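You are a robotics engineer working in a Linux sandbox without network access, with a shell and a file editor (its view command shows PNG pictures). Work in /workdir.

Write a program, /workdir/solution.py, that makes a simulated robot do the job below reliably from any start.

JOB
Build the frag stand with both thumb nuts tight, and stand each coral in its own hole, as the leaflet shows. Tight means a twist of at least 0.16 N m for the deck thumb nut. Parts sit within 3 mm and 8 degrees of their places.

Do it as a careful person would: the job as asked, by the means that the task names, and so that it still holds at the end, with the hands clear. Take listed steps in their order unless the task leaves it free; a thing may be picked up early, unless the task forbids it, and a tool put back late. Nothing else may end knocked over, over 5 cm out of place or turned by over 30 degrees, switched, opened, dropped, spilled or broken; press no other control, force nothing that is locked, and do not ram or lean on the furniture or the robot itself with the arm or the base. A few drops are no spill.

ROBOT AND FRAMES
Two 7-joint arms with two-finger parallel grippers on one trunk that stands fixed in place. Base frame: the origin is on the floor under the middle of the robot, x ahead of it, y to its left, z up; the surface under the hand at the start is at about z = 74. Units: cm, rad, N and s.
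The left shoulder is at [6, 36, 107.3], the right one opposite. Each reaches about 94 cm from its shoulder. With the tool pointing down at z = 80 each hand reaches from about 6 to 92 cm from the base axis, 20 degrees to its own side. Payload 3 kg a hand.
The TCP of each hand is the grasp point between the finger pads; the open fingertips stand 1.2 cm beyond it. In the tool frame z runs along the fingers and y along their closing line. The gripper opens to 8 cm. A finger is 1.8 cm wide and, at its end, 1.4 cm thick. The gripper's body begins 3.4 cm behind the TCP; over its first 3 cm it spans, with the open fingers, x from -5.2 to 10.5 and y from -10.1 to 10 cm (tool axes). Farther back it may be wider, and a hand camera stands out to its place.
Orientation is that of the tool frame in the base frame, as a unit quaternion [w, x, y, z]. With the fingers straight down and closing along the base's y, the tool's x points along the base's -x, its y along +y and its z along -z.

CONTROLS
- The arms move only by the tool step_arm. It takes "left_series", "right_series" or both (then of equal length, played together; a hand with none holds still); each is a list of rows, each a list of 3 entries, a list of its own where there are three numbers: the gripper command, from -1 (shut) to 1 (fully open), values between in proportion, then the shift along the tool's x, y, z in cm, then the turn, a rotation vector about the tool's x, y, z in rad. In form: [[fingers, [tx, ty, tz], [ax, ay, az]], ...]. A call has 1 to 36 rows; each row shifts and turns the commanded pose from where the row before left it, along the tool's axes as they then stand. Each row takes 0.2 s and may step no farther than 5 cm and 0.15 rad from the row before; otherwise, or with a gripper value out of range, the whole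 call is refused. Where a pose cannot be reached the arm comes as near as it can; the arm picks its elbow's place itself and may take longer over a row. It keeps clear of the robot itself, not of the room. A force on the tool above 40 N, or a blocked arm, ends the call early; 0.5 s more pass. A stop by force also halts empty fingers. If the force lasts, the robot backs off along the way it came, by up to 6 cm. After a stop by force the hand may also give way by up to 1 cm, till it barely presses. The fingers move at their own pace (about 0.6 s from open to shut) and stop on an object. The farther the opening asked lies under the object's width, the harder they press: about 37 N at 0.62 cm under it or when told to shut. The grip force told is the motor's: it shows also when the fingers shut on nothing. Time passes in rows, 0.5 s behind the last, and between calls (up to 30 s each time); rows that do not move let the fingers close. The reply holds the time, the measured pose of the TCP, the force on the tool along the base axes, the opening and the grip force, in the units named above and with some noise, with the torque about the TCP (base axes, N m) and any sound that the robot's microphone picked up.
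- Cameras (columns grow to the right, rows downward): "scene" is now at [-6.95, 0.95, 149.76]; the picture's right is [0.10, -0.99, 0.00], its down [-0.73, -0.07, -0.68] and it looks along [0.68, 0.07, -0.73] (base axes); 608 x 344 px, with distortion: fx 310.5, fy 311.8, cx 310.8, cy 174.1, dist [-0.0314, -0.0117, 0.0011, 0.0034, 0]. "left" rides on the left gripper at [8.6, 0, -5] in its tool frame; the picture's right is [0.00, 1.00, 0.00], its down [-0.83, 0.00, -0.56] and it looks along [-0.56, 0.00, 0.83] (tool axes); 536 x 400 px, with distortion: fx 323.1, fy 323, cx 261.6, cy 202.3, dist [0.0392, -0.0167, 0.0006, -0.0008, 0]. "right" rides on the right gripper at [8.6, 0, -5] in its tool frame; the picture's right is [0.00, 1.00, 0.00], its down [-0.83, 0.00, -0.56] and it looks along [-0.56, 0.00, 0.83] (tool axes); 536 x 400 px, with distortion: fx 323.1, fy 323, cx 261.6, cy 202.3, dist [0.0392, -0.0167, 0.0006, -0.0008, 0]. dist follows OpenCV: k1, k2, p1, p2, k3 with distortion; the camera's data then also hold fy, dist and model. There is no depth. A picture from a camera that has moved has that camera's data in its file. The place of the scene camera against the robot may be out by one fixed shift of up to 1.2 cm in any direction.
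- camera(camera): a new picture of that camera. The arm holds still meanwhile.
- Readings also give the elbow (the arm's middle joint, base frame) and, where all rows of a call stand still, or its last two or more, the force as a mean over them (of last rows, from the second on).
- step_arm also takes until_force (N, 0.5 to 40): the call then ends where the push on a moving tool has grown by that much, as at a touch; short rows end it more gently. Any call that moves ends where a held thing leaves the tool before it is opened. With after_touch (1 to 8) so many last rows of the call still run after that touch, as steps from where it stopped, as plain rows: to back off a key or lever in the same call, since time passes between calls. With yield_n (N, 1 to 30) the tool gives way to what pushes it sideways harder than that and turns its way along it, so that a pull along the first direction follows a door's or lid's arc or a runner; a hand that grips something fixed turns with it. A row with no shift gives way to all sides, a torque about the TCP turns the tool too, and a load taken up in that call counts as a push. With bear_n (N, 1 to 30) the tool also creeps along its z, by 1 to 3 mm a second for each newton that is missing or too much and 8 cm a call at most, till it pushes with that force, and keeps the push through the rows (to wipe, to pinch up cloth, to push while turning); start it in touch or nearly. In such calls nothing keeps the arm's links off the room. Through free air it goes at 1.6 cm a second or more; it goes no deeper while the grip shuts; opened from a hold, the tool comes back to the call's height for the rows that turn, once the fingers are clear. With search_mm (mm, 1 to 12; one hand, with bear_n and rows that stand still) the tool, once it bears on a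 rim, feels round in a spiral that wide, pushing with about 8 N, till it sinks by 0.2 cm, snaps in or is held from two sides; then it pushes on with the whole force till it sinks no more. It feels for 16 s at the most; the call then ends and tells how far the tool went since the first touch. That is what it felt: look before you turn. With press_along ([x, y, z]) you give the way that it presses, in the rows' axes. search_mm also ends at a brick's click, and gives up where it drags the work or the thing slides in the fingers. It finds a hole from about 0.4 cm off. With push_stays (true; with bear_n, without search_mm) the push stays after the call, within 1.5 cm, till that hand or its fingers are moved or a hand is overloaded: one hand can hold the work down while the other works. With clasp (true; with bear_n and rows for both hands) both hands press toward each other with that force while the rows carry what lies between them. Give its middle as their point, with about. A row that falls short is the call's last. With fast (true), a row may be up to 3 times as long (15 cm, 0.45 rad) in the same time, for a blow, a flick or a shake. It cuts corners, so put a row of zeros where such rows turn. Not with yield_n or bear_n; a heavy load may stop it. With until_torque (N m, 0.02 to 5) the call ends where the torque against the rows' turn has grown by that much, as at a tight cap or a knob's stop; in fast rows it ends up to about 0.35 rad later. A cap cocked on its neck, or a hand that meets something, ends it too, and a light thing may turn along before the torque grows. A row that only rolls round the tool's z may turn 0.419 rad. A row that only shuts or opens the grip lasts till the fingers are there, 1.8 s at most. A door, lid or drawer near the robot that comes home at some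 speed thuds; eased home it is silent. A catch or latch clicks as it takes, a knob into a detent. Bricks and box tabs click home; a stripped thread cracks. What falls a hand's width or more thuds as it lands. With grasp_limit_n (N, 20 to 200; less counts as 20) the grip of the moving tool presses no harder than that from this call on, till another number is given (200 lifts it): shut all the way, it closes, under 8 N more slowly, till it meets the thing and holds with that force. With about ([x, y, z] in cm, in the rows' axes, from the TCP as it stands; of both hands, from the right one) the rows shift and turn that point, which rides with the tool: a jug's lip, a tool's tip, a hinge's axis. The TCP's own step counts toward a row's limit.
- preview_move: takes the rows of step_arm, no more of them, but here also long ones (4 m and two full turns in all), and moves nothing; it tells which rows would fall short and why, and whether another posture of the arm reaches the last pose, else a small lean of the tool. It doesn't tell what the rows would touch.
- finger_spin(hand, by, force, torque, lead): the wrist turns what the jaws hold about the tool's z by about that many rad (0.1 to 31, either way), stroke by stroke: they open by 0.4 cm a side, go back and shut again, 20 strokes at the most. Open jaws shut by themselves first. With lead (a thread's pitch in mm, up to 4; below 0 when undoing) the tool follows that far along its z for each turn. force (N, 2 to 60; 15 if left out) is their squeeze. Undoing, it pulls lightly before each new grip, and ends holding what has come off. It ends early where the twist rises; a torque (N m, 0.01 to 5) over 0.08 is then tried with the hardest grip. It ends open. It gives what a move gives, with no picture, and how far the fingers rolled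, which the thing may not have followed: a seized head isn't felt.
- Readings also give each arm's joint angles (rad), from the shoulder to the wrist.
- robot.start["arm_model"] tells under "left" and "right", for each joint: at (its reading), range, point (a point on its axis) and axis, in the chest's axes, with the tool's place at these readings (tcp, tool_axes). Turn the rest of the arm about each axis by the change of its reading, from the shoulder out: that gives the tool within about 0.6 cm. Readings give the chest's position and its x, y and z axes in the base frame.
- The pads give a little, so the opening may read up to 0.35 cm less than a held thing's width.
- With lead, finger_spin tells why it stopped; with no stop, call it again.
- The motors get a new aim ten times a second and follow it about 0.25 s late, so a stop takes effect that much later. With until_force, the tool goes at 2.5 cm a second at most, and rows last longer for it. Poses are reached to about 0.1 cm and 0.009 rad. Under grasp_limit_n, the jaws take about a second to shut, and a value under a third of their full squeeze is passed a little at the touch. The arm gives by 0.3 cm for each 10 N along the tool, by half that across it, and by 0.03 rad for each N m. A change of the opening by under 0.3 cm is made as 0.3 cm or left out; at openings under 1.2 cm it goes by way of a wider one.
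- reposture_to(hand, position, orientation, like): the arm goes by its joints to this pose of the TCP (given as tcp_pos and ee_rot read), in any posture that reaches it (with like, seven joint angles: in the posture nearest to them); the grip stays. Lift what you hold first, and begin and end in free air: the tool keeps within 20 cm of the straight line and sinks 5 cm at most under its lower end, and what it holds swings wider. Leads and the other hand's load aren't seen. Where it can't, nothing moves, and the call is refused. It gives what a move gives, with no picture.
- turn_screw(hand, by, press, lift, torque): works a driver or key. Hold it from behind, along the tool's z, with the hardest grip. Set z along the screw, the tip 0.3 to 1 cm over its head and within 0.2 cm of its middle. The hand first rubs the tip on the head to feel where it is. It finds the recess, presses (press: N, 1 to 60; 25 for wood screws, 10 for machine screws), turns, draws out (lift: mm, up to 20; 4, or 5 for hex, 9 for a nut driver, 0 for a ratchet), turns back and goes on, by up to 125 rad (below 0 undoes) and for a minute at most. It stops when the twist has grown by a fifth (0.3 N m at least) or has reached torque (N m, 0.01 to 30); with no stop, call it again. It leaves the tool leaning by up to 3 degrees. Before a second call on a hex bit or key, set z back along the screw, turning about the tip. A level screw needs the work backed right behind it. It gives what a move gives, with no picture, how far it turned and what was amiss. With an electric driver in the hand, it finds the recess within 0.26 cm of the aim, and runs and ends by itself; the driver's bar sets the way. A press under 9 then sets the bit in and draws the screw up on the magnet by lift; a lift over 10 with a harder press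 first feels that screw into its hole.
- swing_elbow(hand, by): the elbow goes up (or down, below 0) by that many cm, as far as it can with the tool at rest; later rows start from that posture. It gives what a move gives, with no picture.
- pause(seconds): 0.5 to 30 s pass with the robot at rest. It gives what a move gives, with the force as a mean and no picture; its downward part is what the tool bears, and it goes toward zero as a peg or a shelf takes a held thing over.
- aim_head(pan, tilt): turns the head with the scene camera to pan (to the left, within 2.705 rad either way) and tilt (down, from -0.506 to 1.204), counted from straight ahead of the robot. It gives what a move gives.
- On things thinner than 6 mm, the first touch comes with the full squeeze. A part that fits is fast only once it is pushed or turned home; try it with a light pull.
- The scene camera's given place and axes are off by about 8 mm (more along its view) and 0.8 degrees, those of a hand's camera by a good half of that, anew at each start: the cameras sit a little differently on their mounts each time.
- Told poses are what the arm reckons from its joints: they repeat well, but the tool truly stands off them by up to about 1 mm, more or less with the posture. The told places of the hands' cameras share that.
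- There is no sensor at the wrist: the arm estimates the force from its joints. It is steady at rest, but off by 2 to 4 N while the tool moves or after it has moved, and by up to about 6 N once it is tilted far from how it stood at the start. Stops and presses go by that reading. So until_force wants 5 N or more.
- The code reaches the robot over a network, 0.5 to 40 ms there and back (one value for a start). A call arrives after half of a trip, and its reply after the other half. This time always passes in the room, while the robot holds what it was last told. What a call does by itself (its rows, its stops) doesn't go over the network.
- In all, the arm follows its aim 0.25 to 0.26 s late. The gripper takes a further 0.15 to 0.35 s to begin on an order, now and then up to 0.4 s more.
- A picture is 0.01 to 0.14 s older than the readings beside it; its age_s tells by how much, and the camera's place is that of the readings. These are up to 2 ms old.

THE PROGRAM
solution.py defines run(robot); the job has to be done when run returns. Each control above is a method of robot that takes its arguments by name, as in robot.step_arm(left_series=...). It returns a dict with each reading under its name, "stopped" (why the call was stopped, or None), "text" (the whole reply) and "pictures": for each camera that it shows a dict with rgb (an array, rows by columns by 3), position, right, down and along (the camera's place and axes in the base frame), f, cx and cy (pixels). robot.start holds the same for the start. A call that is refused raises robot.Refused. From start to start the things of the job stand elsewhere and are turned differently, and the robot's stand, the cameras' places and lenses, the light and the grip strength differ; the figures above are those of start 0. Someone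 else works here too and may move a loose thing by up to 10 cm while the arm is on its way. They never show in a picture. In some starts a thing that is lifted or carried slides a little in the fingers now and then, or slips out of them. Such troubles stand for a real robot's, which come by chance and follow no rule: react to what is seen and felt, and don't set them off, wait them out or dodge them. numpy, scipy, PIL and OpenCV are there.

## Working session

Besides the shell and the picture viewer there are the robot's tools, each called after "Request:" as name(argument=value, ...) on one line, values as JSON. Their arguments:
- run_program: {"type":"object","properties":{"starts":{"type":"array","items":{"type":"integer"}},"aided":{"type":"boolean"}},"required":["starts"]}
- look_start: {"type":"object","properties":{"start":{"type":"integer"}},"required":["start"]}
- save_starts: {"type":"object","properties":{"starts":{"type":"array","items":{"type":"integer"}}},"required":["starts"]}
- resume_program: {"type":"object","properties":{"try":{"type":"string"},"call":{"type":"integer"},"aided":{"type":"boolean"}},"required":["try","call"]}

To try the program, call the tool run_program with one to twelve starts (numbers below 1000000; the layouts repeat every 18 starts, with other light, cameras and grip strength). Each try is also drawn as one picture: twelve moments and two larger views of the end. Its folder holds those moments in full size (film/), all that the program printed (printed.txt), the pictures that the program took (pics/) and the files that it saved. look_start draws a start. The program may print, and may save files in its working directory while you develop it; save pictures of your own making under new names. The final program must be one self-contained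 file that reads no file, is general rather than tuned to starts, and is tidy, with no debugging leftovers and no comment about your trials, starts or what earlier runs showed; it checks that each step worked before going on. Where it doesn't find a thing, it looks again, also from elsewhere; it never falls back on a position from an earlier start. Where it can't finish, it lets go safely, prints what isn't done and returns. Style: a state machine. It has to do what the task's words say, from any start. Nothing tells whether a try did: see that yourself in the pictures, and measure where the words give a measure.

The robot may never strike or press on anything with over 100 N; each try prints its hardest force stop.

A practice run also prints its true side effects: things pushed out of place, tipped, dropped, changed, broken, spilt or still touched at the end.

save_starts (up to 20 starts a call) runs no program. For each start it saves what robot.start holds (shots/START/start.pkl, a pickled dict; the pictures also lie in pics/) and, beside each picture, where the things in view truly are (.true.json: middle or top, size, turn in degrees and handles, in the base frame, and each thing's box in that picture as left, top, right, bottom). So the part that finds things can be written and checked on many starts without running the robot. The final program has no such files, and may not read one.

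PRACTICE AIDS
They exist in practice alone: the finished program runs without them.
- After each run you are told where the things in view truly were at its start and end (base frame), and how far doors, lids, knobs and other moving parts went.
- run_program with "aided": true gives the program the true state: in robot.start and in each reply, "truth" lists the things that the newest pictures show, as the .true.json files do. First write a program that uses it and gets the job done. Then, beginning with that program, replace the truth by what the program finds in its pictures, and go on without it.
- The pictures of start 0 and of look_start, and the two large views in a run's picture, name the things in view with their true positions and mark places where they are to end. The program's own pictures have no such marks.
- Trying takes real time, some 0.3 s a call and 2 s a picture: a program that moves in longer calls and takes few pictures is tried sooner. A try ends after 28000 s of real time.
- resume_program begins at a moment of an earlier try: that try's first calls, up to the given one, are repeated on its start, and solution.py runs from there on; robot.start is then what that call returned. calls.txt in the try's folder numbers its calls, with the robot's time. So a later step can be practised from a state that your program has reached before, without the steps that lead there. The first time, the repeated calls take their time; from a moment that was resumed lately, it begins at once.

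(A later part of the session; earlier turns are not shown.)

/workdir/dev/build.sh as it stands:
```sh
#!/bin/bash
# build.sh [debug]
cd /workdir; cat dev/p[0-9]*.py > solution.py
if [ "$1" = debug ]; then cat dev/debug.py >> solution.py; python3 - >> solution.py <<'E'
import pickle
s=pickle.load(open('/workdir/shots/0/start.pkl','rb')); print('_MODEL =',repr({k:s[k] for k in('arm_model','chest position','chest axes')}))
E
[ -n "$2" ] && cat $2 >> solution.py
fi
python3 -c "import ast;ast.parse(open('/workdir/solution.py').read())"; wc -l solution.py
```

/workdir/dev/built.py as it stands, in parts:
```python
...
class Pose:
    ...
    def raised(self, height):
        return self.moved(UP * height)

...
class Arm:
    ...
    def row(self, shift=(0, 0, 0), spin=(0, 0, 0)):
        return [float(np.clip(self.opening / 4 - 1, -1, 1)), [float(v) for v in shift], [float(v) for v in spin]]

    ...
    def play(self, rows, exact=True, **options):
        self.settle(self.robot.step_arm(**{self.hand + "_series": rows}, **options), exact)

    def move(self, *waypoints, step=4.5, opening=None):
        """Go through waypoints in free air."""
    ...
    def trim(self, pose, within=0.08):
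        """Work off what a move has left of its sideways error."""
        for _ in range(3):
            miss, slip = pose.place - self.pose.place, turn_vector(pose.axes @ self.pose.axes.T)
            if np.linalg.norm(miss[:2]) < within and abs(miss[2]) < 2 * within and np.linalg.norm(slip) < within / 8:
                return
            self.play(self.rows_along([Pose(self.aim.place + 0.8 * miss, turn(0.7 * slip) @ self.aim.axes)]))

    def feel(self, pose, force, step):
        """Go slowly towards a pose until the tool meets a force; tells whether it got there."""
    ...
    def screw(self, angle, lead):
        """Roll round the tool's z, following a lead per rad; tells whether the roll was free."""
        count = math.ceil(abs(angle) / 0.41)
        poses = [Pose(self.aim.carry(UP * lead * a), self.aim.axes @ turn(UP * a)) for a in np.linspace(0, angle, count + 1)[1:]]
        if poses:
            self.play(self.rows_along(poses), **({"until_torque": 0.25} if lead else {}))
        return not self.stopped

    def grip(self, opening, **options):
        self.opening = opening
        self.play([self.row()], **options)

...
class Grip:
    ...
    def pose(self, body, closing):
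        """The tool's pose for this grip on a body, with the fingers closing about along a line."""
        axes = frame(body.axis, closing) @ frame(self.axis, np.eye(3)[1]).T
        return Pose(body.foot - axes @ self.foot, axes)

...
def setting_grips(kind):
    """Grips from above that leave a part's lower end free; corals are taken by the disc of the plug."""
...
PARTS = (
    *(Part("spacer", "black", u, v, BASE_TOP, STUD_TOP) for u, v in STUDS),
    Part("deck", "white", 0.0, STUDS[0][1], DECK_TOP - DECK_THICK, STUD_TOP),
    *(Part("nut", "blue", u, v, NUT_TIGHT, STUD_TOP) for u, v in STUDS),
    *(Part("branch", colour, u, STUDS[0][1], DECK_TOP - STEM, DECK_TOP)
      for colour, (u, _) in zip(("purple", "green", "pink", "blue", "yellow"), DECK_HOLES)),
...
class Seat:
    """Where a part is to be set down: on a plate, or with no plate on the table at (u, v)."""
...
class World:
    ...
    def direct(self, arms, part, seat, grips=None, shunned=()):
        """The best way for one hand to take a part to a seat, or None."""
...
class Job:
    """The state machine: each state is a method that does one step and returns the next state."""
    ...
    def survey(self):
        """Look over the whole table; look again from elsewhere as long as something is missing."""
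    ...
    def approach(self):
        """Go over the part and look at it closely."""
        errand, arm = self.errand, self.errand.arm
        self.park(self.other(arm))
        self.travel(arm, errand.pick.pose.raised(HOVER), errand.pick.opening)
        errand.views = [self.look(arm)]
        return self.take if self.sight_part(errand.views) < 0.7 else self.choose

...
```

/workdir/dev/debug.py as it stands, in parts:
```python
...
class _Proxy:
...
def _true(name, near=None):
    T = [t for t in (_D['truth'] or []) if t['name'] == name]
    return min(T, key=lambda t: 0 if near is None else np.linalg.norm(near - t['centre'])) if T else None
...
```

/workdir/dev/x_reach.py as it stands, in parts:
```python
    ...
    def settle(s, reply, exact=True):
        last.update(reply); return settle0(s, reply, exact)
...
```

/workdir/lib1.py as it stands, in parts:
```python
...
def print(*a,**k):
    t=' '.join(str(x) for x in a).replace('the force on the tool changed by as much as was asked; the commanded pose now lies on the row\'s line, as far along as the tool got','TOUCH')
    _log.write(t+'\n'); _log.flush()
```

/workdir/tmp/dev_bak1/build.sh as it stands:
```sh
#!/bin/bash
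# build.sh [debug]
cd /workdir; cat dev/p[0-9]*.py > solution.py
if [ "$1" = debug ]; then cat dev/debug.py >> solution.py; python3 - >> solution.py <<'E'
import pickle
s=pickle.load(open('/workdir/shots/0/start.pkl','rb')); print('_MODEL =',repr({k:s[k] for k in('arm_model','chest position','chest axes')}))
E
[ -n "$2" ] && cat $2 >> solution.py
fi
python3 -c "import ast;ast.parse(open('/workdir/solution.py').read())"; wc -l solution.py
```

Request:
run_program(starts=[87,72])

```text
start 87: the program ran to its end; ended at 376 s after 203 calls; force stops 0; side effects: none; picture: runs/025_start87/film.png
truly, at the start (base frame, cm): frag stand base middle [66.1, -9.6, 78.3], turned -92.0 degrees; upper deck middle [54.8, -9.0, 76.2], turned -88.0 degrees; deck spacer middle [47.7, -6.7, 76.0], turned -68.0 degrees; deck spacer middle [54.4, -46.6, 76.0], turned -73.0 degrees; purple branch coral middle [72.4, -47.4, 77.3], turned 52.0 degrees; green branch coral middle [80.3, -11.1, 77.3], turned 1.0 degrees; pink branch coral middle [58.9, 31.1, 77.3], turned 167.0 degrees; blue branch coral middle [73.6, -24.5, 75.3], turned -15.0 degrees; yellow branch coral middle [54.8, -29.7, 77.3], turned 104.0 degrees; red dome coral middle [54.7, 11.9, 76.2], turned 139.0 degrees; green polyp coral middle [53.0, -39.8, 76.1], turned 139.0 degrees; teal dome coral middle [65.4, 32.2, 76.2], turned -103.0 degrees; orange polyp coral middle [79.8, 4.3, 76.1], turned 99.0 degrees; yellow dome coral middle [83.9, -19.2, 75.6], turned -72.0 degrees; purple polyp coral middle [55.4, 18.8, 76.1], turned -114.0 degrees; deck thumb nut middle [53.8, 24.6, 74.8], turned -141.0 degrees
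truly, at the end (base frame, cm): frag stand base middle [66.1, -9.6, 78.3], turned -92.0 degrees; upper deck middle [54.8, -9.0, 76.2], turned -88.0 degrees; deck spacer middle [47.7, -6.7, 76.0], turned -68.0 degrees; deck spacer middle [54.4, -46.6, 76.0], turned -73.0 degrees; purple branch coral middle [72.4, -47.4, 77.3], turned 52.0 degrees; green branch coral middle [80.3, -11.1, 77.3], turned 1.0 degrees; pink branch coral middle [58.9, 31.1, 77.3], turned 167.0 degrees; blue branch coral middle [73.6, -24.5, 75.3], turned -15.0 degrees; yellow branch coral middle [54.8, -29.7, 77.3], turned 104.0 degrees; red dome coral middle [54.7, 11.9, 76.2], turned 139.0 degrees; green polyp coral middle [53.0, -39.8, 76.1], turned 139.0 degrees; teal dome coral middle [65.4, 32.2, 76.2], turned -103.0 degrees; orange polyp coral middle [79.8, 4.3, 76.1], turned 99.0 degrees; yellow dome coral middle [83.9, -19.2, 75.6], turned -72.0 degrees; purple polyp coral middle [55.4, 18.8, 76.1], turned -114.0 degrees; deck thumb nut middle [53.8, 24.6, 74.8], turned -141.0 degrees
roll 0.81 lean [0.06 0.29] ok [0.3  0.6  0.29 1.62 0.04 1.16 0.74] el 129/129 
r [53.83 23.84 91.11] roll 0.93 lean [-0.02 -0.6 ] ok [ 1.02  0.73 -0.07  1.51 -0.75  0.7   1.54] el 125/125 
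r [ 48.56 -18.    93.36] roll -3.24 lean [ 0.14 -0.26] ok [ 0.16 -0.1   0.26  2.71  0.21  0.23 -3.4 ] el 140/140 
r [ 63.43 -44.91  90.37] roll -3.08 lean [ 0. -0.] ok [-0.1   0.32 -0.05  2.11  0.02  0.71 -3.1 ] el 135/135 
r [ 55.3  -18.15  95.61] roll 1.25 lean [-0.24 -0.19] ok [ 0.6   0.07 -0.19  2.33 -0.43  0.7   1.64] el 138/138 
r [ 46.91 -11.2   90.21] roll -1.27 lean [ 0. -0.] ok [ 0.5   0.08  0.05  2.47 -0.01  0.6  -1.27] el 138/138 
r [ 69.58 -40.14  94.45] roll -1.50 lean [-0.3   0.04] ok [ 0.29  0.45 -0.33  1.82 -0.2   0.95 -1.32] el 132/133 
r [65.79 -1.89 93.73] roll -2.97 lean [ 0. -0.] ok [ 0.32  0.57  0.24  1.62 -0.16  0.97 -2.88] el 130/130 
r [44.08  9.28 92.68] roll 0.48 lean [ 0.23 -0.56] ok [ 1.81  0.39 -0.95  2.38 -0.36  0.01  0.96] el 135/136 
r [71.82 -8.58 93.42] roll 0.30 lean [ 0.03 -0.3 ] ok [ 0.7   0.55 -0.33  1.78  0.13  0.55  0.25] el 130/130 
r [51.5  13.4  91.57] roll -0.30 lean [-0.27  0.13] ok [ 0.88  0.73 -0.05  1.36 -0.06  1.35 -0.27] el 125/126 
r [ 52.25 -44.86  94.16] roll -0.07 lean [0.07 0.6 ] ok [ 0.33  0.34 -0.54  2.    0.11  1.46 -0.16] el 135/135 
r [ 62.79 -36.46  90.45] roll -2.13 lean [ 0. -0.] ok [ 0.19  0.29 -0.2   2.16  0.09  0.7  -2.19] el 135/135 
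r [56.87 11.7  94.58] roll -1.51 lean [ 0. -0.] ok [ 0.71  0.58  0.05  1.56 -0.04  1.   -1.48] el 129/129 
r [68.6  -6.42 95.88] roll 1.52 lean [ 0. -0.] ok [ 0.89  0.62 -0.56  1.57  0.37  1.05  1.31] el 129/130 
r [ 70.41 -10.16  94.49] roll -1.71 lean [ 0. -0.] ok [ 0.41  0.57 -0.03  1.59  0.02  0.98 -1.73] el 130/129 
r [45.51  9.54 93.26] roll -1.16 lean [0.27 0.13] ok [ 0.61  0.31  0.2   2.08  0.36  0.68 -1.48] el 135/135 
r [ 42.59 -43.7   95.94] roll -0.49 lean [-0.08  0.29] ok [ 0.03 -0.2  -0.18  2.57 -0.18  1.05 -0.31] el 140/140 
r [49.88 -1.48 95.08] roll -0.80 lean [ 0. -0.] ok [ 0.48  0.19  0.19  2.16 -0.05  0.8  -0.76] el 137/137 
r [50.32 16.1  90.8 ] roll -1.01 lean [ 0. -0.] ok [ 0.68  0.6   0.22  1.66 -0.16  0.9  -0.91] el 129/129 
r [ 59.39 -21.44  92.2 ] roll -0.74 lean [ 0. -0.] ok [ 0.29  0.22 -0.02  2.2  -0.    0.72 -0.73] el 136/136 
r [64.86 -2.53 91.49] roll -2.39 lean [ 0. -0.] ok [ 0.27  0.58  0.29  1.68 -0.2   0.91 -2.27] el 129/130 
r [ 73.39 -23.76  95.75] roll 0.58 lean [-0.12 -0.28] ok [ 0.62  0.47 -0.46  1.86  0.05  0.61  0.6 ] el 132/133

start 72: the program ran to its end; ended at 457 s after 213 calls; force stops 0; side effects: none; picture: runs/025_start72/film.png
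truly, at the start (base frame, cm): frag stand base middle [68.7, 6.7, 78.3], turned -66.0 degrees; upper deck middle [51.5, 2.1, 76.2], turned -87.0 degrees; deck spacer middle [55.2, 42.7, 76.0], turned -155.0 degrees; deck spacer middle [46.5, -1.0, 76.0], turned 99.0 degrees; purple branch coral middle [83.6, -20.1, 77.3], turned -142.0 degrees; green branch coral middle [64.2, -14.4, 77.3], turned 150.0 degrees; pink branch coral middle [78.8, 31.0, 77.3], turned -120.0 degrees; blue branch coral middle [58.5, -37.1, 77.3], turned -151.0 degrees; yellow branch coral middle [51.4, -16.9, 77.3], turned -61.0 degrees; red dome coral middle [52.1, 22.2, 76.2], turned -117.0 degrees; green polyp coral middle [72.8, -13.3, 76.1], turned -105.0 degrees; teal dome coral middle [48.2, 28.0, 76.2], turned 102.0 degrees; orange polyp coral middle [53.8, 28.0, 76.1], turned -169.0 degrees; yellow dome coral middle [50.9, -22.4, 76.2], turned 19.0 degrees; purple polyp coral middle [81.1, 39.4, 76.1], turned -93.0 degrees; deck thumb nut middle [78.4, 44.8, 74.8], turned 36.0 degrees
truly, at the end (base frame, cm): frag stand base middle [68.7, 6.7, 78.3], turned -66.0 degrees; upper deck middle [51.5, 2.1, 76.2], turned -87.0 degrees; deck spacer middle [55.2, 42.7, 76.0], turned -155.0 degrees; deck spacer middle [46.5, -1.0, 76.0], turned 99.0 degrees; purple branch coral middle [83.6, -20.1, 77.3], turned -142.0 degrees; green branch coral middle [64.2, -14.4, 77.3], turned 150.0 degrees; pink branch coral middle [78.8, 31.0, 77.3], turned -120.0 degrees; blue branch coral middle [58.5, -37.1, 77.3], turned -151.0 degrees; yellow branch coral middle [51.4, -16.9, 77.3], turned -61.0 degrees; red dome coral middle [52.1, 22.2, 76.2], turned -117.0 degrees; green polyp coral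 middle [72.8, -13.3, 76.1], turned -105.0 degrees; teal dome coral middle [48.2, 28.0, 76.2], turned 102.0 degrees; orange polyp coral middle [53.8, 28.0, 76.1], turned -169.0 degrees; yellow dome coral middle [50.9, -22.4, 76.2], turned 19.0 degrees; purple polyp coral middle [81.1, 39.4, 76.1], turned -93.0 degrees; deck thumb nut middle [78.4, 44.8, 74.8], turned 36.0 degrees
 -0.] ok [ 1.27  1.05 -0.92  1.1   0.79  1.33 -2.02] el 119/122 
r [42.74 23.15 95.38] roll -3.05 lean [ 0.48 -0.36] ok [ 1.56  0.5  -0.5   2.    0.72  0.13 -3.57] el 132/133 
r [ 67.1  -22.59  92.99] roll 2.05 lean [ 0.58 -0.15] ok [ 0.94  0.56 -0.92  1.99  1.29  1.03  1.11] el 132/134 
r [57.19 20.61 90.41] roll -2.28 lean [-0.02 -0.6 ] ok [ 1.48  0.88 -0.72  1.58  0.03  0.51 -2.09] el 123/125 
r [ 51.49 -22.36  93.77] roll -3.15 lean [ 0.09 -0.29] ok [ 1.14 -0.1  -0.89  2.66 -0.24  0.25 -2.99] el 139/139 
r [ 48.44 -45.82  94.17] roll 1.38 lean [-0.3   0.01] ok [ 0.2  -0.13 -0.36  2.59 -0.55  0.71  1.87] el 140/140 
r [ 41.62 -48.07  94.45] roll -2.46 lean [ 0. -0.] ok [ 0.69 -0.59 -1.1   2.73 -0.72  0.85 -1.94] el 136/140 
r [ 43.57 -18.8   90.04] roll -1.57 lean [0.27 0.12] ok [ 1.68 -0.29 -1.39  2.67  0.01  0.57 -1.7 ] el 138/139 
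r [45.04  8.81 90.47] roll -0.88 lean [-0.59 -0.1 ] ok [ 1.76  0.91 -1.01  1.64  0.28  1.36 -1.02] el 123/129 
r [ 70.77 -40.36  90.85] roll -2.48 lean [ 0. -0.] ok [ 0.58  0.64 -0.75  1.78  0.54  0.93 -2.81] el 129/131 
r [64.15  2.95 91.78] roll -0.98 lean [-0.6  0. ] ok [ 1.2   1.16 -0.94  1.02  0.32  1.58 -1.09] el 116/119 
r [ 56.47 -29.01  95.95] roll 0.32 lean [ 0. -0.] ok [ 1.6   0.69 -1.54  2.27  0.84  1.04 -0.26] el 131/139 
r [49.86 19.76 93.15] roll 0.76 lean [ 0.04 -0.3 ] ok [ 1.88  1.07 -1.22  1.66  0.97  0.93  0.31] el 120/130 
r [ 66.04 -45.54  92.87] roll 1.57 lean [ 0.59 -0.09] ok [ 0.64  0.83 -1.17  1.84  1.31  1.53  0.74] el 126/133 
r [62.56  7.43 93.84] roll 0.95 lean [-0.17 -0.57] ok [ 1.77  1.27 -1.34  1.73  0.97  0.77  0.58] el 115/130 
r [ 55.68 -25.65  91.27] roll -2.34 lean [0.34 0.5 ] ok [ 0.84  0.52 -0.84  1.97  0.69  1.45 -2.89] el 132/134 
r [68.43 -5.72 95.54] roll -2.74 lean [ 0. -0.] ok [ 1.03  0.69 -0.73  1.56  0.51  1.08 -3.02] el 128/130 
r [ 51.73 -46.03  94.1 ] roll -2.86 lean [0.14 0.26] ok [ 0.92  0.28 -1.18  2.24  0.35  1.12 -3.15] el 137/138 
r [ 56.97 -15.07  95.76] roll -0.83 lean [ 0. -0.] ok [ 1.62  0.53 -1.31  2.15  0.64  0.95 -1.28] el 134/137 
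r [ 61.43 -44.79  95.43] roll -2.34 lean [ 0. -0.] ok [ 0.9   0.41 -1.1   2.12  0.48  0.89 -2.68] el 135/137 
r [ 41.16 -35.77  95.6 ] roll -1.20 lean [ 0.56 -0.22] ok [ 0.64 -0.66 -0.95  2.94  0.12  0.53 -1.53] el 135/139 
r [58.36 -3.62 90.36] roll 0.51 lean [ 0. -0.] ok [ 1.15  0.5  -0.63  1.95  0.4   0.82  0.25] el 132/133 
r [55.84 -4.83 91.4 ] roll 2.07 lean [0.3  0.02] ok [ 1.27  0.41 -0.78  2.12  0.85  0.76  1.42] el 134/135
```

```bash
cd /workdir; head -4 runs/025_start87/printed.txt | cut -c1-400; cat runs/025_start*/printed.txt | grep -v ' ok \[.*[0-9] $' | cut -c1-330
```

```text
l [59. 31. 94.] roll -0.01 lean [ 0. -0.] ok [ 0.11  0.14 -0.02  2.26  0.    0.74 -0.  ] el 138/137 
l [69.3 -9.6 94.2] roll -0.08 lean [ 0. -0.] ok [ 0.52  0.94  0.19  0.97 -0.16  1.25 -0.02] el 120/120 
l [62. 15. 92.] roll 1.36 lean [ 0. -0.] ok [ 0.48  0.34 -0.12  2.04  0.06  0.77  1.32] el 134/134 
l [69.3 -9.6 95. ] roll 1.62 lean [ 0. -0.] ok [ 0.65  0.93 -0.05  0.96  0.04  1.26  1.61] el 120/120 
l [ 50.31 -21.87  91.45] roll -0.38 lean [ 0. -0.] the left arm fell short [ 2.86 -1.31 -1.56  1.83 -1.25  1.74 -2.19] el 116/125  short: row 6, 7, 8, 9, 10, 11, 12, 13, 14, 15, 16, 17, 18, 19, 20, 21, 23 (row 6: joint 1 at its end (1 is at the shoulder); short by 0.8 cm and 0.105 rad; another posture of the arm reaches the last
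   swing [ 2.86 -1.23 -1.61  1.83 -1.19  1.67 -2.21] [36.99, 36.49, 117.49] None [45.79 -5.53 93.23]
   still the left arm fell short [ 2.86 -1.25 -1.6   1.83 -1.2   1.68 -2.19]
l [66.75 -4.86 91.8 ] roll -1.54 lean [-0.25  0.16] the left arm fell short [ 2.86 -1.46 -1.62  1.31 -1.2   1.43 -0.87] el 110/125  short: row 24, 25 (row 24: joint 1 at its end (1 is at the shoulder); short by 0.6 cm and 0.14 rad; another posture of the arm reaches the last pose)
   swing [ 2.86 -1.46 -1.62  1.31 -1.2   1.43 -0.87] [38.5, 36.89, 110.4] None [67.07 -3.95 91.71]
   then ok [ 2.86 -1.46 -1.62  1.32 -1.21  1.43 -0.93]
```

```bash
cd /workdir && for r in 024_start84 024_start87 024_start85; do echo $r; grep -A1 '\. fing' runs/$r/log.txt | grep -v '^--' | sed 's/{.by.: 6.0, .lead.: 1.0, .torque.: 0.25}//' | cut -c1-260 | head -24; done
```

```text
024_start84
 365.2 c225    . fing l n0 p[67.29, 23.83, 83.44] f[0.4, -0.3, 0.2] tz0.06 w3.74 q7 -1.682 el128  the twist at the wrist rose to the torque asked for ['fingers rolled: 2.478', 'strokes: 3']
 365.2 c226    nut ([67.3, 23.8, 82.6], 55.0, 0) base ([63.6, 10.5, 78.3], -92.0) 2.478 the twist at the wrist rose to the torqu
 378.2 c227    . fing l n0 p[67.24, 23.8, 83.43] f[0.4, 1.0, 1.0] tz0.09 w3.74 q7 -1.709 el129  the twist at the wrist rose to the torque asked for ['fingers rolled: 0.0', 'strokes: 2']
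 378.2 c228    nut ([67.3, 23.8, 82.6], 52.0, 0) base ([63.5, 10.5, 78.3], -92.0) 0.0 the twist at the wrist rose to the torqu
 492.4 c289    . fing l n0 p[66.33, -3.19, 83.5] f[0.8, 0.7, -0.4] tz0.08 w3.78 q7 -1.363 el123  the twist at the wrist rose to the torque asked for ['fingers rolled: 2.286', 'strokes: 4']
 492.4 c290    nut ([67.3, 23.8, 82.6], 52.0, 0) base ([63.5, 10.4, 78.3], -92.0) 2.286 the twist at the wrist rose to the torqu
 507.3 c291    . fing l n0 p[66.31, -3.17, 83.5] f[0.5, 1.3, 0.6] tz0.06 w3.76 q7 -1.868 el123  the twist at the wrist rose to the torque asked for ['fingers rolled: 0.506', 'strokes: 2']
 507.3 c292    nut ([66.3, -3.2, 82.6], 12.0, 0) base ([63.5, 10.4, 78.3], -92.0) 0.506 the twist at the wrist rose to the torqu
 541.9 c293    . fing l n0 p[66.21, -3.13, 83.49] f[0.4, 1.4, 0.4] tz0.0 w3.74 q7 -0.663 el123  the twist at the wrist rose to the torque asked for ['fingers rolled: 1.815', 'strokes: 5']
 541.9 c294    nut ([67.3, 23.8, 82.6], 52.0, 0) base ([63.5, 10.4, 78.3], -92.0) 1.815 the twist at the wrist rose to the torqu
 597.1 c295    . fing l n0 p[66.09, -3.11, 83.46] f[-0.3, 1.2, 0.3] tz0.11 w3.7 q7 1.004 el122  the twist at the wrist rose to the torque asked for ['fingers rolled: 4.241', 'strokes: 7']
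 597.1 c296    nut ([66.1, -3.1, 82.6], 5.0, 0) base ([63.4, 10.5, 78.3], -93.0) 4.241 the twist at the wrist rose to the torqu
 612.2 c297    . fing l n0 p[66.06, -3.16, 83.44] f[0.4, 0.1, 0.7] tz0.1 w3.81 q7 0.41 el123  the twist at the wrist rose to the torque asked for ['fingers rolled: 0.646', 'strokes: 2']
 612.2 c298    nut ([67.3, 23.8, 82.6], 51.0, 0) base ([63.3, 10.5, 78.3], -93.0) 0.646 the twist at the wrist rose to the torqu
 626.8 c299    . fing l n0 p[66.0, -3.19, 83.45] f[1.2, 1.7, 1.7] tz0.06 w3.78 q7 -0.105 el123  the twist at the wrist rose to the torque asked for ['fingers rolled: 0.506', 'strokes: 2']
 626.8 c300    nut ([67.3, 23.8, 82.6], 51.0, 0) base ([63.3, 10.5, 78.3], -93.0) 0.506 the twist at the wrist rose to the torqu
 642.6 c301    . fing l n0 p[65.98, -3.2, 83.44] f[0.1, 2.2, -0.2] tz0.0 w3.76 q7 -0.054 el123  the twist at the wrist rose to the torque asked for ['fingers rolled: 0.908', 'strokes: 2']
 642.6 c302    nut ([67.3, 23.8, 82.6], 51.0, 0) base ([63.3, 10.5, 78.3], -93.0) 0.908 the twist at the wrist rose to the torqu
 657.7 c303    . fing l n0 p[65.94, -3.29, 83.43] f[0.2, 1.9, -0.2] tz0.03 w3.67 q7 -0.646 el123  the twist at the wrist rose to the torque asked for ['fingers rolled: 0.628', 'strokes: 2']
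 657.7 c304    nut ([65.9, -3.2, 82.6], 4.0, 0) base ([63.3, 10.5, 78.3], -93.0) 0.628 the twist at the wrist rose to the torqu
 674.1 c305    . fing l n0 p[65.93, -3.3, 83.42] f[3.2, 1.1, 2.0] tz0.11 w3.74 q7 -0.579 el123  the twist at the wrist rose to the torque asked for ['fingers rolled: 0.803', 'strokes: 2']
 674.1 c306    nut ([67.3, 23.8, 82.6], 51.0, 0) base ([63.3, 10.5, 78.3], -93.0) 0.803 the twist at the wrist rose to the torqu
 686.6 c307    . fing l n0 p[65.89, -3.3, 83.42] f[0.6, 1.7, 0.5] tz0.12 w3.74 q7 -0.574 el123  the twist at the wrist rose to the torque asked for ['fingers rolled: 0.0', 'strokes: 2']
 686.6 c308    nut ([67.3, 23.8, 82.6], 51.0, 0) base ([63.3, 10.5, 78.3], -93.0) 0.0 the twist at the wrist rose to the torqu
024_start87
 416.6 c276    . fing l n0 p[69.89, 3.76, 83.44] f[1.5, 0.4, -0.7] tz0.17 w3.75 q7 -0.991 el121  the twist at the wrist rose to the torque asked for ['fingers rolled: 3.334', 'strokes: 4']
 416.6 c277    nut ([69.9, 3.8, 82.6], -139.0, 0) base ([66.0, -9.6, 78.3], -92.0) 3.334 the twist at the wrist rose to the torqu
 428.0 c278    . fing l n0 p[69.86, 3.78, 83.45] f[0.7, 0.8, -1.4] tz0.12 w3.63 q7 -1.014 el122  the twist at the wrist rose to the torque asked for ['fingers rolled: 0.017', 'strokes: 2']
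 428.0 c279    nut ([69.8, 3.8, 82.6], -141.0, 0) base ([66.0, -9.6, 78.3], -92.0) 0.017 the twist at the wrist rose to the torqu
 595.4 c372    . fing r n0 p[68.68, -23.11, 83.5] f[1.2, -1.2, -0.8] tz-0.2 w3.75 q7 -1.274 el119  the twist at the wrist rose to the torque asked for ['fingers rolled: 4.904', 'strokes: 4']
 595.4 c373    nut ([69.8, 3.8, 82.6], -141.0, 0) base ([66.0, -9.6, 78.3], -92.0) 4.904 the twist at the wrist rose to the torqu
 606.8 c374    . fing r n0 p[68.69, -23.1, 83.49] f[-0.9, -0.9, -0.3] tz-0.02 w3.75 q7 -1.258 el119  the twist at the wrist rose to the torque asked for ['fingers rolled: 0.017', 'strokes: 2']
 606.8 c375    nut ([69.8, 3.8, 82.6], -141.0, 0) base ([66.0, -9.6, 78.3], -92.0) 0.017 the twist at the wrist rose to the torqu
024_start85
 265.0 c159    . fing r n0 p[60.88, -16.38, 83.45] f[0.1, 0.0, 1.0] tz-0.13 w3.74 q7 -0.18 el132   ['fingers rolled: 6.004', 'strokes: 4']
 265.0 c160    nut ([77.6, 19.2, 74.8], 91.0, 0) base ([63.3, -2.7, 78.3], 93.0) 6.004 
 277.6 c161    . fing r n0 p[60.87, -16.37, 83.45] f[0.5, 0.3, 1.0] tz0.02 w3.74 q7 -0.133 el132  the twist at the wrist rose to the torque asked for ['fingers rolled: 0.017', 'strokes: 2']
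 277.6 c162    nut ([77.6, 19.2, 74.8], 91.0, 0) base ([63.3, -2.7, 78.3], 93.0) 0.017 the twist at the wrist rose to the torqu
 389.7 c229    . fing l n0 p[59.13, 10.47, 83.45] f[0.8, 0.7, -0.2] tz-0.11 w3.85 q7 0.517 el131  the twist at the wrist rose to the torque asked for ['fingers rolled: 1.117', 'strokes: 3']
 389.7 c230    nut ([59.2, 10.5, 82.6], 51.0, 0) base ([63.3, -2.8, 78.3], 93.0) 1.117 the twist at the wrist rose to the torqu
 414.4 c231    . fing l n0 p[59.2, 10.53, 83.45] f[0.2, -0.1, 0.1] tz-0.07 w3.74 q7 -1.922 el131   ['fingers rolled: 6.004', 'strokes: 3']
 414.4 c232    nut ([59.2, 10.5, 82.6], 50.0, 0) base ([63.3, -2.8, 78.3], 94.0) 6.004 
 455.4 c233    . fing l n0 p[59.09, 10.51, 83.56] f[2.3, 0.2, -0.2] tz-0.06 w3.85 q7 -1.613 el131   ['fingers rolled: 6.004', 'strokes: 4']
 455.4 c234    nut ([59.1, 10.5, 82.6], 49.0, 0) base ([63.3, -2.8, 78.3], 94.0) 6.004 
 495.0 c235    . fing l n0 p[59.0, 10.41, 83.6] f[0.4, 0.8, -0.3] tz-0.11 w3.74 q7 -1.62 el131  the twist at the wrist rose to the torque asked for ['fingers rolled: 3.805', 'strokes: 5']
 495.0 c236    nut ([59.1, 10.5, 82.6], 48.0, 0) base ([63.3, -2.8, 78.3], 94.0) 3.805 the twist at the wrist rose to the torqu
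 533.6 c237    . fing l n0 p[59.11, 10.54, 83.73] f[0.5, -0.3, 0.4] tz-0.05 w3.67 q7 -2.747 el129  the twist at the wrist rose to the torque asked for ['fingers rolled: 5.027', 'strokes: 5']
 533.6 c238    nut ([59.1, 10.5, 82.6], 47.0, 0) base ([63.3, -2.7, 78.3], 93.0) 5.027 the twist at the wrist rose to the torqu
 558.3 c239    . fing l n0 p[58.98, 10.54, 83.8] f[1.7, -0.9, 1.6] tz-0.14 w3.71 q7 -0.476 el131  the twist at the wrist rose to the torque asked for ['fingers rolled: 0.768', 'strokes: 3']
 558.3 c240    nut ([59.0, 10.5, 82.6], 45.0, 0) base ([63.2, -2.8, 78.3], 94.0) 0.768 the twist at the wrist rose to the torqu
 570.9 c241    . fing l n0 p[58.97, 10.6, 83.81] f[1.0, -1.0, 1.3] tz-0.1 w3.74 q7 -0.511 el131  the twist at the wrist rose to the torque asked for ['fingers rolled: 0.035', 'strokes: 2']
 570.9 c242    nut ([59.0, 10.5, 82.6], 45.0, 0) base ([63.2, -2.8, 78.3], 94.0) 0.035 the twist at the wrist rose to the torqu
```

```bash
cd /workdir && grep ' c21[6-9] \| c22[0-5] ' runs/024_start84/log.txt | cut -c1-170; cat > dev/x_nut.py <<'EOF'


def run(robot):
    robot = _Proxy(robot); job = Job(robot); arm = job.arms[0]; raw = robot._r
    def nut():
        _D['truth'] = raw.camera(camera='left').get('truth'); t = _true('deck thumb nut', arm.pose.place); b = _true('frag stand base')
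        return t['centre'], t['yaw'], b['centre'][:2], b['yaw']
    def tz(n=3):
        out = []
        for _ in range(n):
            r = raw.step_arm(left_series=[arm.row()] * 3); out.append(r['left_ft_torque'][2])
        return out
    print('start', arm.pose.place, arm.roll, nut(), tz())
    arm.grip(0.0); print('grip', arm.width, tz())
    for k in range(34):
        a = 0.3 if k < 6 else 0.05
        r = raw.step_arm(left_series=[arm.row((0, 0, a * 0.016), (0, 0, a))]); arm.settle(r, False)
        print(k, 'q7', arm.roll, 'w', arm.width, 'tz', r['left_ft_torque'][2], tz(2), arm.force, nut())
    for k in range(5):
        arm.grip(3.2); print('open', tz(2), nut()); arm.screw(-0.9, 0); arm.screw(0.2, 0); print('free', tz(2)); arm.grip(0.0); print('grip', arm.width, tz(2))
        q = arm.roll; r = raw.step_arm(left_series=[arm.row((0, 0, 0), (0, 0, (0.03, 0.06, 0.1, 0.1, 0.1)[k]))] * 6, until_torque=(0.3, 0.3, 0.3, 0.4, 0.5)[k]); arm.settle(r, False)
        print('brisk', k, arm.roll - q, r['left_ft_torque'][2], tz(3), (r['stopped'] or '')[:100], nut())
EOF
bash dev/build.sh debug dev/x_nut.py
```

```text
 335.0 c216    nut ([67.3, 23.8, 82.7], 67.0, 0) base ([63.6, 10.5, 78.3], -92.0) None 
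 336.1 c217    . step l n1 p[67.31, 23.82, 83.34] f[-2.1, 0.3, 0.6] tz0.12 w3.21 q7 -3.039 el129   
 339.1 c218    . step l n12 p[67.29, 23.75, 83.37] f[-0.9, 0.9, 2.8] tz-0.01 w3.21 q7 1.438 el120   
 340.2 c219    . step l n1 p[67.32, 23.8, 83.37] f[0.0, 0.4, 2.8] tz0.05 w2.35 q7 1.435 el120   
 342.9 c220    . step l n11 p[67.33, 23.82, 83.28] f[2.5, 1.5, 4.6] tz-0.04 w2.33 q7 -2.583 el128 {'until_torque': 0.25}  
 342.9 c221    nut ([67.3, 23.8, 82.7], -180.0, 0) base ([63.6, 10.5, 78.3], -92.0) None 
 344.1 c222    . step l n1 p[67.32, 23.84, 83.17] f[0.0, -0.2, 2.8] tz0.06 w3.23 q7 -2.594 el128   
 346.0 c223    . step l n7 p[67.33, 23.83, 83.24] f[0.1, 0.0, 1.2] tz0.15 w3.23 q7 -0.213 el124   
 346.8 c224    . step l n1 p[67.3, 23.81, 83.46] f[0.3, 0.6, 0.6] tz0.0 w3.23 q7 -0.22 el124   
 365.2 c225    . fing l n0 p[67.29, 23.83, 83.44] f[0.4, -0.3, 0.2] tz0.06 w3.74 q7 -1.682 el128 {'by': 6.0, 'lead': 1.0, 'torque': 0.25} the twist at the wrist rose to t
2296 solution.py
```

Request:
resume_program(try="024_start84", call=224, aided=true)

```text
start 84: the program ran to its end; ended at 538 s after 224 calls; force stops 0; side effects: fg nut is still touched; picture: runs/026_start84/film.png
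truly, at the start (base frame, cm): frag stand base middle [63.6, 10.5, 78.3], turned -92.0 degrees; upper deck middle [48.7, 8.5, 76.2], turned -82.0 degrees; deck spacer middle [77.8, 15.2, 76.0], turned 97.0 degrees; deck spacer middle [58.9, -32.4, 76.0], turned -142.0 degrees; purple branch coral middle [63.9, -28.1, 75.4], turned -165.0 degrees; green branch coral middle [48.7, -32.5, 77.3], turned 130.0 degrees; pink branch coral middle [76.1, 3.9, 77.3], turned 11.0 degrees; blue branch coral middle [81.3, -16.7, 77.3], turned -94.0 degrees; yellow branch coral middle [69.9, -30.1, 77.3], turned 43.0 degrees; red dome coral middle [71.0, 53.2, 76.2], turned -155.0 degrees; green polyp coral middle [49.3, -12.6, 76.1], turned 10.0 degrees; teal dome coral middle [54.9, 44.7, 76.2], turned -164.0 degrees; orange polyp coral middle [76.0, 24.4, 76.1], turned -161.0 degrees; yellow dome coral middle [76.9, -5.7, 76.2], turned -93.0 degrees; purple polyp coral middle [51.9, 25.1, 76.1], turned 133.0 degrees; deck thumb nut middle [61.9, 46.1, 74.8], turned -17.0 degrees
truly, at the end (base frame, cm): frag stand base middle [58.3, 13.2, 78.3], turned -117.0 degrees; upper deck middle [61.2, 11.7, 81.4], turned -117.0 degrees; deck spacer middle [67.4, 23.8, 79.0], turned 61.0 degrees; green branch coral middle [48.7, -32.5, 77.3], turned 130.0 degrees; pink branch coral middle [76.1, 3.9, 77.3], turned 11.0 degrees; blue branch coral middle [81.3, -16.7, 77.3], turned -94.0 degrees; yellow branch coral middle [69.9, -30.1, 77.3], turned 43.0 degrees; green polyp coral middle [49.3, -12.6, 76.1], turned 10.0 degrees; teal dome coral middle [54.9, 44.7, 76.2], turned -164.0 degrees; orange polyp coral middle [76.0, 24.4, 76.1], turned -161.0 degrees; yellow dome coral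 middle [76.9, -5.7, 76.2], turned -93.0 degrees; purple polyp coral middle [62.8, -20.0, 76.9], turned 100.0 degrees; deck thumb nut middle [67.4, 23.7, 82.6], turned 0.0 degrees; deck thumb nut middle [62.1, -8.3, 74.8], turned 8.0 degrees; coral holder middle [64.3, 36.3, 75.2], turned -87.0 degrees; deck rest middle [45.4, 9.5, 74.9], turned -98.0 degrees
0.5], -92.0)
23 q7 -2.651 w 2.31 tz 0.73 [0.2, 0.37] [0.4 0.9 1.5] ([67.3, 23.9, 82.6], 37.0, [63.5, 10.5], -92.0)
24 q7 -2.69 w 2.31 tz 0.39 [0.41, 0.33] [1.7 1.  0.6] ([67.3, 23.9, 82.6], 34.0, [63.4, 10.5], -93.0)
25 q7 -2.735 w 2.31 tz 0.52 [0.29, 0.12] [ 2.3 -0.8  0. ] ([67.4, 23.9, 82.6], 32.0, [63.3, 10.6], -93.0)
26 q7 -2.793 w 2.33 tz 0.69 [0.47, 0.44] [1.7 0.6 1.5] ([67.4, 23.9, 82.6], 29.0, [63.0, 10.6], -94.0)
27 q7 -2.834 w 2.33 tz 0.68 [0.52, 0.25] [0.4 1.5 0.5] ([67.4, 23.9, 82.6], 27.0, [62.6, 10.8], -96.0)
28 q7 -2.88 w 2.33 tz 0.26 [0.23, 0.01] [2.2 1.3 0.9] ([67.4, 23.9, 82.6], 24.0, [62.1, 11.0], -98.0)
29 q7 -2.925 w 2.33 tz 0.12 [0.4, 0.22] [0.9 1.4 0.8] ([67.4, 23.9, 82.6], 21.0, [61.6, 11.2], -101.0)
30 q7 -2.962 w 2.33 tz 0.46 [0.5, 0.31] [1.9 0.  0.6] ([67.4, 23.9, 82.6], 19.0, [61.3, 11.3], -102.0)
31 q7 -3.005 w 2.33 tz 0.69 [0.14, 0.2] [1.5 0.8 2.3] ([67.3, 23.8, 82.6], 17.0, [60.9, 11.5], -104.0)
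32 q7 -3.051 w 2.35 tz 0.48 [0.1, 0.33] [ 0.2 -0.2  2.4] ([67.4, 23.8, 82.6], 15.0, [60.7, 11.6], -105.0)
33 q7 -3.091 w 2.38 tz 0.59 [0.28, -0.03] [-0.6  0.3  4. ] ([67.4, 23.8, 82.6], 15.0, [60.7, 11.6], -105.0)
open [0.01, 0.02] ([67.4, 23.8, 82.6], 15.0, [60.7, 11.6], -105.0)
free [0.07, 0.06]
grip 2.33 [0.18, 0.22]
brisk 0 -0.1379999999999999 0.32 [0.14, 0.45, 0.26]  ([67.4, 23.8, 82.6], 14.0, [60.7, 11.6], -105.0)
open [0.09, 0.09] ([67.3, 23.8, 82.6], 13.0, [60.7, 11.6], -105.0)
free [0.03, 0.04]
grip 2.38 [0.17, 0.05]
brisk 1 -0.0040000000000000036 -0.17 [0.02, 0.05, 0.11] stopped in row 2 (left hand): the torque grew by the amount asked; the commanded pose is now the mea ([67.3, 23.9, 82.6], 14.0, [60.7, 11.6], -105.0)
open [0.02, 0.02] ([67.3, 23.9, 82.6], 14.0, [60.7, 11.6], -105.0)
free [0.13, 0.13]
grip 2.35 [0.23, 0.31]
brisk 2 -0.01200000000000001 0.01 [0.13, 0.29, 0.18] stopped in row 2 (left hand): the torque grew by the amount asked; the commanded pose is now the mea ([67.3, 23.9, 82.6], 13.0, [60.6, 11.7], -105.0)
open [0.1, 0.11] ([67.3, 23.9, 82.6], 13.0, [60.6, 11.7], -105.0)
free [0.03, 0.02]
grip 2.31 [0.02, 0.02]
brisk 3 -0.03700000000000003 0.17 [-0.01, -0.02, 0.12] stopped in row 2 (left hand): the torque grew by the amount asked; the commanded pose is now the mea ([67.3, 23.7, 82.6], 11.0, [60.4, 11.7], -106.0)
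open [-0.02, -0.02] ([67.3, 23.7, 82.6], 11.0, [60.3, 11.7], -106.0)
free [0.15, 0.14]
grip 2.31 [0.3, -0.08]
brisk 4 -0.55 0.25 [0.09, -0.03, -0.09]  ([67.4, 23.7, 82.6], 0.0, [58.3, 13.2], -117.0)
```

```bash
cd /workdir; head -26 runs/026_start84/printed.txt
```

```text
start [67.29 23.81 83.45] -0.22 ([67.3, 23.8, 82.7], -180.0, [63.6, 10.5], -92.0) [-0.01, -0.01, 0.0]
grip 2.38 [0.05, 0.04, 0.03]
0 q7 -0.49 w 2.38 tz 0.07 [0.06, 0.07] [-0.7  0.9  1.3] ([67.3, 23.8, 82.7], 163.0, [63.6, 10.4], -92.0)
1 q7 -0.775 w 2.35 tz -0.03 [-0.02, -0.02] [0.8 1.2 0.1] ([67.3, 23.8, 82.7], 146.0, [63.6, 10.4], -92.0)
2 q7 -1.044 w 2.35 tz 0.01 [0.05, 0.03] [-1.6 -1.2  0.4] ([67.3, 23.8, 82.7], 129.0, [63.6, 10.4], -92.0)
3 q7 -1.328 w 2.35 tz 0.0 [0.0, 0.0] [0.5 2.5 1.4] ([67.3, 23.8, 82.7], 112.0, [63.6, 10.4], -92.0)
4 q7 -1.59 w 2.35 tz 0.08 [0.11, 0.08] [ 1.8  0.5 -0.3] ([67.3, 23.8, 82.6], 95.0, [63.6, 10.4], -92.0)
5 q7 -1.869 w 2.35 tz 0.05 [-0.03, -0.01] [ 1.8 -0.3  0.8] ([67.3, 23.8, 82.6], 78.0, [63.5, 10.5], -92.0)
6 q7 -1.906 w 2.35 tz 0.23 [0.2, 0.16] [ 1.3 -0.4  0.5] ([67.3, 23.8, 82.6], 75.0, [63.6, 10.5], -92.0)
7 q7 -1.951 w 2.35 tz 0.04 [-0.02, -0.1] [-1.3 -0.8  2.3] ([67.3, 23.8, 82.6], 73.0, [63.6, 10.5], -92.0)
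8 q7 -1.997 w 2.33 tz 0.21 [0.08, 0.01] [ 1.9 -0.3  2.5] ([67.3, 23.9, 82.6], 71.0, [63.6, 10.5], -92.0)
9 q7 -2.037 w 2.33 tz 0.2 [0.05, 0.02] [-1.3 -0.8  1.1] ([67.3, 23.9, 82.6], 69.0, [63.6, 10.5], -92.0)
10 q7 -2.086 w 2.31 tz 0.15 [-0.05, 0.11] [ 0.1 -0.9  0.9] ([67.3, 23.9, 82.6], 68.0, [63.6, 10.5], -92.0)
11 q7 -2.124 w 2.31 tz 0.21 [0.1, 0.02] [-0.9 -1.   1.6] ([67.4, 23.9, 82.6], 66.0, [63.6, 10.5], -92.0)
12 q7 -2.168 w 2.31 tz 0.26 [0.22, 0.18] [0.7 1.2 1.5] ([67.4, 23.9, 82.6], 64.0, [63.6, 10.5], -92.0)
13 q7 -2.211 w 2.31 tz 0.33 [0.23, 0.1] [-1.9 -0.3  2.3] ([67.3, 23.9, 82.6], 61.0, [63.6, 10.5], -92.0)
14 q7 -2.253 w 2.31 tz 0.38 [0.15, 0.09] [0.7 4.2 1.5] ([67.3, 23.8, 82.6], 59.0, [63.6, 10.5], -92.0)
15 q7 -2.313 w 2.31 tz 0.23 [0.28, 0.12] [1.7 1.7 2.2] ([67.3, 23.9, 82.6], 56.0, [63.5, 10.5], -92.0)
16 q7 -2.356 w 2.31 tz 0.31 [0.36, 0.31] [1.5 0.9 1.5] ([67.3, 23.9, 82.6], 54.0, [63.5, 10.5], -92.0)
17 q7 -2.396 w 2.31 tz 0.44 [0.42, 0.27] [0.7 0.6 2.1] ([67.4, 23.9, 82.6], 51.0, [63.6, 10.5], -92.0)
18 q7 -2.435 w 2.31 tz 0.57 [0.47, 0.24] [ 0.3 -1.6  1.3] ([67.4, 23.9, 82.6], 49.0, [63.6, 10.5], -92.0)
19 q7 -2.48 w 2.31 tz 0.45 [0.07, 0.34] [-2.  -1.4  1.7] ([67.3, 23.9, 82.6], 46.0, [63.5, 10.5], -92.0)
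20 q7 -2.522 w 2.31 tz 0.45 [0.15, 0.34] [0.  0.3 0.3] ([67.3, 23.9, 82.6], 44.0, [63.5, 10.5], -92.0)
21 q7 -2.559 w 2.31 tz 0.4 [0.47, 0.17] [0.9 0.2 0.6] ([67.3, 23.9, 82.6], 42.0, [63.5, 10.5], -92.0)
22 q7 -2.606 w 2.31 tz 0.38 [0.42, 0.25] [ 1.1 -0.1  0. ] ([67.3, 23.8, 82.6], 39.0, [63.5, 10.5], -92.0)
23 q7 -2.651 w 2.31 tz 0.73 [0.2, 0.37] [0.4 0.9 1.5] ([67.3, 23.9, 82.6], 37.0, [63.5, 10.5], -92.0)
```

```bash
cd /workdir && tail -12 runs/024_start87/log.txt | cut -c1-400; grep ' c54[3-7] \| c56[0-7] ' runs/024_start87/log.txt | cut -c1-220; cat runs/024_start87/printed.txt | tail -4 | cut -c1-500
```

```text
 959.9 c634    . step r n1 p[62.99, -38.21, 84.58] f[1.1, 0.5, -2.2] tz0.06 w1.54 q7 -3.644 el133   ['stops so far: 3, the hardest at 44 N']
 959.9 c635    pic 149 right
 959.9 c635    follow [ 68.53 -35.03   1.41] share [0.7, 0.7] None
 959.9 c635    load share 0.53 moved [ 0.   -0.04 -0.01] [-0.  0.] toolerr [-0.03  0.   -1.04] tilt 0/11
 960.8 c636    . step r n3 p[62.99, -38.32, 84.14] f[0.6, 0.6, 0.9] tz0.05 w1.54 q7 -3.653 el133   ['stops so far: 3, the hardest at 44 N']
 960.8 c636 !! TROUBLE line_up the right arm fell short score 0.87 share [0.7, 0.7]
 960.8 c636 == finish pink branch coral
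 962.5 c637    . step r n36 p[63.02, -38.5, 83.19] f[0.7, -0.4, 0.6] tz0.19 w1.54 q7 -3.644 el132 {'until_force': 5.0}  ['stops so far: 3, the hardest at 44 N']
 962.5 c638 !! TROUBLE finish row 1 steps farther than a row can; nothing moved score 0.87 share [0.7, 0.7]
 962.5 c638 == finish pink branch coral
 964.2 c639    . step r n36 p[63.07, -38.65, 82.3] f[2.2, -0.3, 0.4] tz0.17 w1.54 q7 -3.643 el132 {'until_force': 5.0}  ['stops so far: 3, the hardest at 44 N']
 964.2 c640 !! TROUBLE finish row 1 steps farther than a row can; nothing moved score 0.87 share [0.7, 0.7]
 854.9 c543    . step r n1 p[62.56, -38.02, 81.41] f[-0.2, -0.3, -0.7] tz0.01 w1.54 q7 -3.259 el126   ['stops so far: 1, the hardest at 44 N']
 854.9 c544    pic 131 right
 854.9 c544    follow [ 68.45 -35.07   1.46] share [0.66, 0.66] None
 854.9 c544    load share 0.54 moved [-0.02  0.    0.03] [ 0. -0.] toolerr [-0.03 -0.   -1.09] tilt 0/11
 856.1 c545    . step r n2 p[62.77, -38.14, 80.2] f[-1.0, -0.8, 0.8] tz0.22 w1.54 q7 -3.283 el125  stopped in row 2 (right hand): the force on the tool passed its limit at 43 N (the readings are from after the stop); the
 856.1 c545 !! TROUBLE line_up the right arm was stopped: stopped in row 2 (right hand): the force on the tool passed its limit at 43 N (the readings are from after the stop); the commanded pose is now the measured one s
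 856.1 c545 == recover pink branch coral
 859.4 c546    . step r n14 p[62.73, -38.11, 87.21] f[-1.1, -0.6, -3.4] tz0.12 w1.54 q7 -3.194 el129 {'until_force': 12.0}  ['stops so far: 2, the hardest at 44 N']
 859.4 c546 == carry pink branch coral
 861.0 c547    . step r n5 p[62.77, -38.04, 84.31] f[0.5, -0.5, 0.2] tz-0.06 w1.54 q7 -3.644 el132   ['stops so far: 2, the hardest at 44 N']
 861.0 c547    put cost 0.0 open 2.44
 861.0 c547 == line_up pink branch coral
 875.4 c560    pic 134 right
 875.4 c560    follow [ 68.51 -35.02   1.3 ] share [0.61, 0.61] None
 875.4 c560    load share 0.52 moved [-0.03 -0.01  0.02] [ 0. -0.] toolerr [ 0.09  0.02 -1.08] tilt 0/10
 876.6 c561    . step r n2 p[62.79, -38.03, 80.26] f[-2.0, 0.1, -0.5] tz0.05 w1.54 q7 -3.637 el130  stopped in row 2 (right hand): the force on the tool passed its limit at 40 N (the readings are from after the stop); th
 876.6 c561 !! TROUBLE line_up the right arm was stopped: stopped in row 2 (right hand): the force on the tool passed its limit at 40 N (the readings are from after the stop); the commanded pose is now the measured one s
 876.6 c561 == recover pink branch coral
 879.9 c562    . step r n14 p[62.87, -38.01, 87.33] f[0.4, -0.3, -2.0] tz0.03 w1.54 q7 -3.506 el134 {'until_force': 12.0}  ['stops so far: 3, the hardest at 44 N']
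 879.9 c562 == carry pink branch coral
 881.1 c563    . step r n2 p[62.87, -37.96, 84.34] f[-0.5, -2.0, 0.6] tz0.2 w1.54 q7 -3.649 el133   ['stops so far: 3, the hardest at 44 N']
 881.1 c563    put cost 0.0 open 2.44
 881.1 c563 == line_up pink branch coral
 881.8 c564    . step r n1 p[62.85, -37.96, 84.32] f[-0.4, -1.8, 0.8] tz0.2 w1.54 q7 -3.649 el133   ['stops so far: 3, the hardest at 44 N']
 881.8 c565    pic 135 right
 881.8 c565    follow [ 68.52 -35.04   1.37] share [0.69, 0.69] None
 881.8 c565    load share 0.53 moved [ 0.02  0.04 -0.08] [ 0. -0.] toolerr [ 0.11  0.03 -1.12] tilt 0/10
 882.8 c566    . step r n2 p[62.83, -38.01, 82.72] f[1.4, -1.4, 0.1] tz0.25 w1.54 q7 -3.663 el132   ['stops so far: 3, the hardest at 44 N']
 882.8 c566 !! TROUBLE line_up the right arm fell short score 0.87 share [0.69, 0.69]
 882.8 c566 == recover pink branch coral
 886.1 c567    . step r n14 p[62.8, -38.03, 89.79] f[-1.1, -0.7, -0.9] tz0.1 w1.54 q7 -3.625 el135 {'until_force': 12.0}  ['stops so far: 3, the hardest at 44 N']
 886.1 c567 == carry pink branch coral
line_up: the right arm fell short
finish: row 1 steps farther than a row can; nothing moved
finish: row 1 steps farther than a row can; nothing moved
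Not done: pink branch coral, blue branch coral, yellow branch coral, red dome coral, green polyp coral, teal dome coral, orange polyp coral, yellow dome coral, purple polyp coral
```

```bash
cd /workdir && cat > dev/x_palm.py <<'EOF'


def run(robot):
    robot = _Proxy(robot); job = Job(robot); job.survey(); w = job.world
    for part in PARTS[5:10]:
        for lean in (0, -20, 20):
            g = [g for g in setting_grips('branch') if g.lean == lean]
            e = w.direct(job.arms, part, Seat(None, *w.loose[part].foot, 74.0), g)
            if not e or e.cost > 2.5: continue
            job.errand = e; job.approach(); arm = e.arm
            arm.move(e.pick.pose.raised(1.5)); arm.trim(e.pick.pose.raised(1.5)); arm.feel(e.pick.pose, 6, .3)
            out = []
            for k in range(7):
                arm.move(arm.aim.raised(-0.13)); arm.play([arm.row()] * 2); out.append((round(arm.pose.place[2] - e.pick.pose.place[2], 2), round(arm.force[2], 1)))
                if arm.force[2] > 7: break
            print(part, lean, arm.hand, 'pick z %.2f' % e.pick.pose.place[2], str(out).replace('np.float64', ''))
            arm.move(arm.aim.raised(8), step=2)
EOF
cp dev/p4z_outline.py tmp/p4z_new.py; bash dev/build.sh debug dev/x_palm.py
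```

```text
2291 solution.py
```

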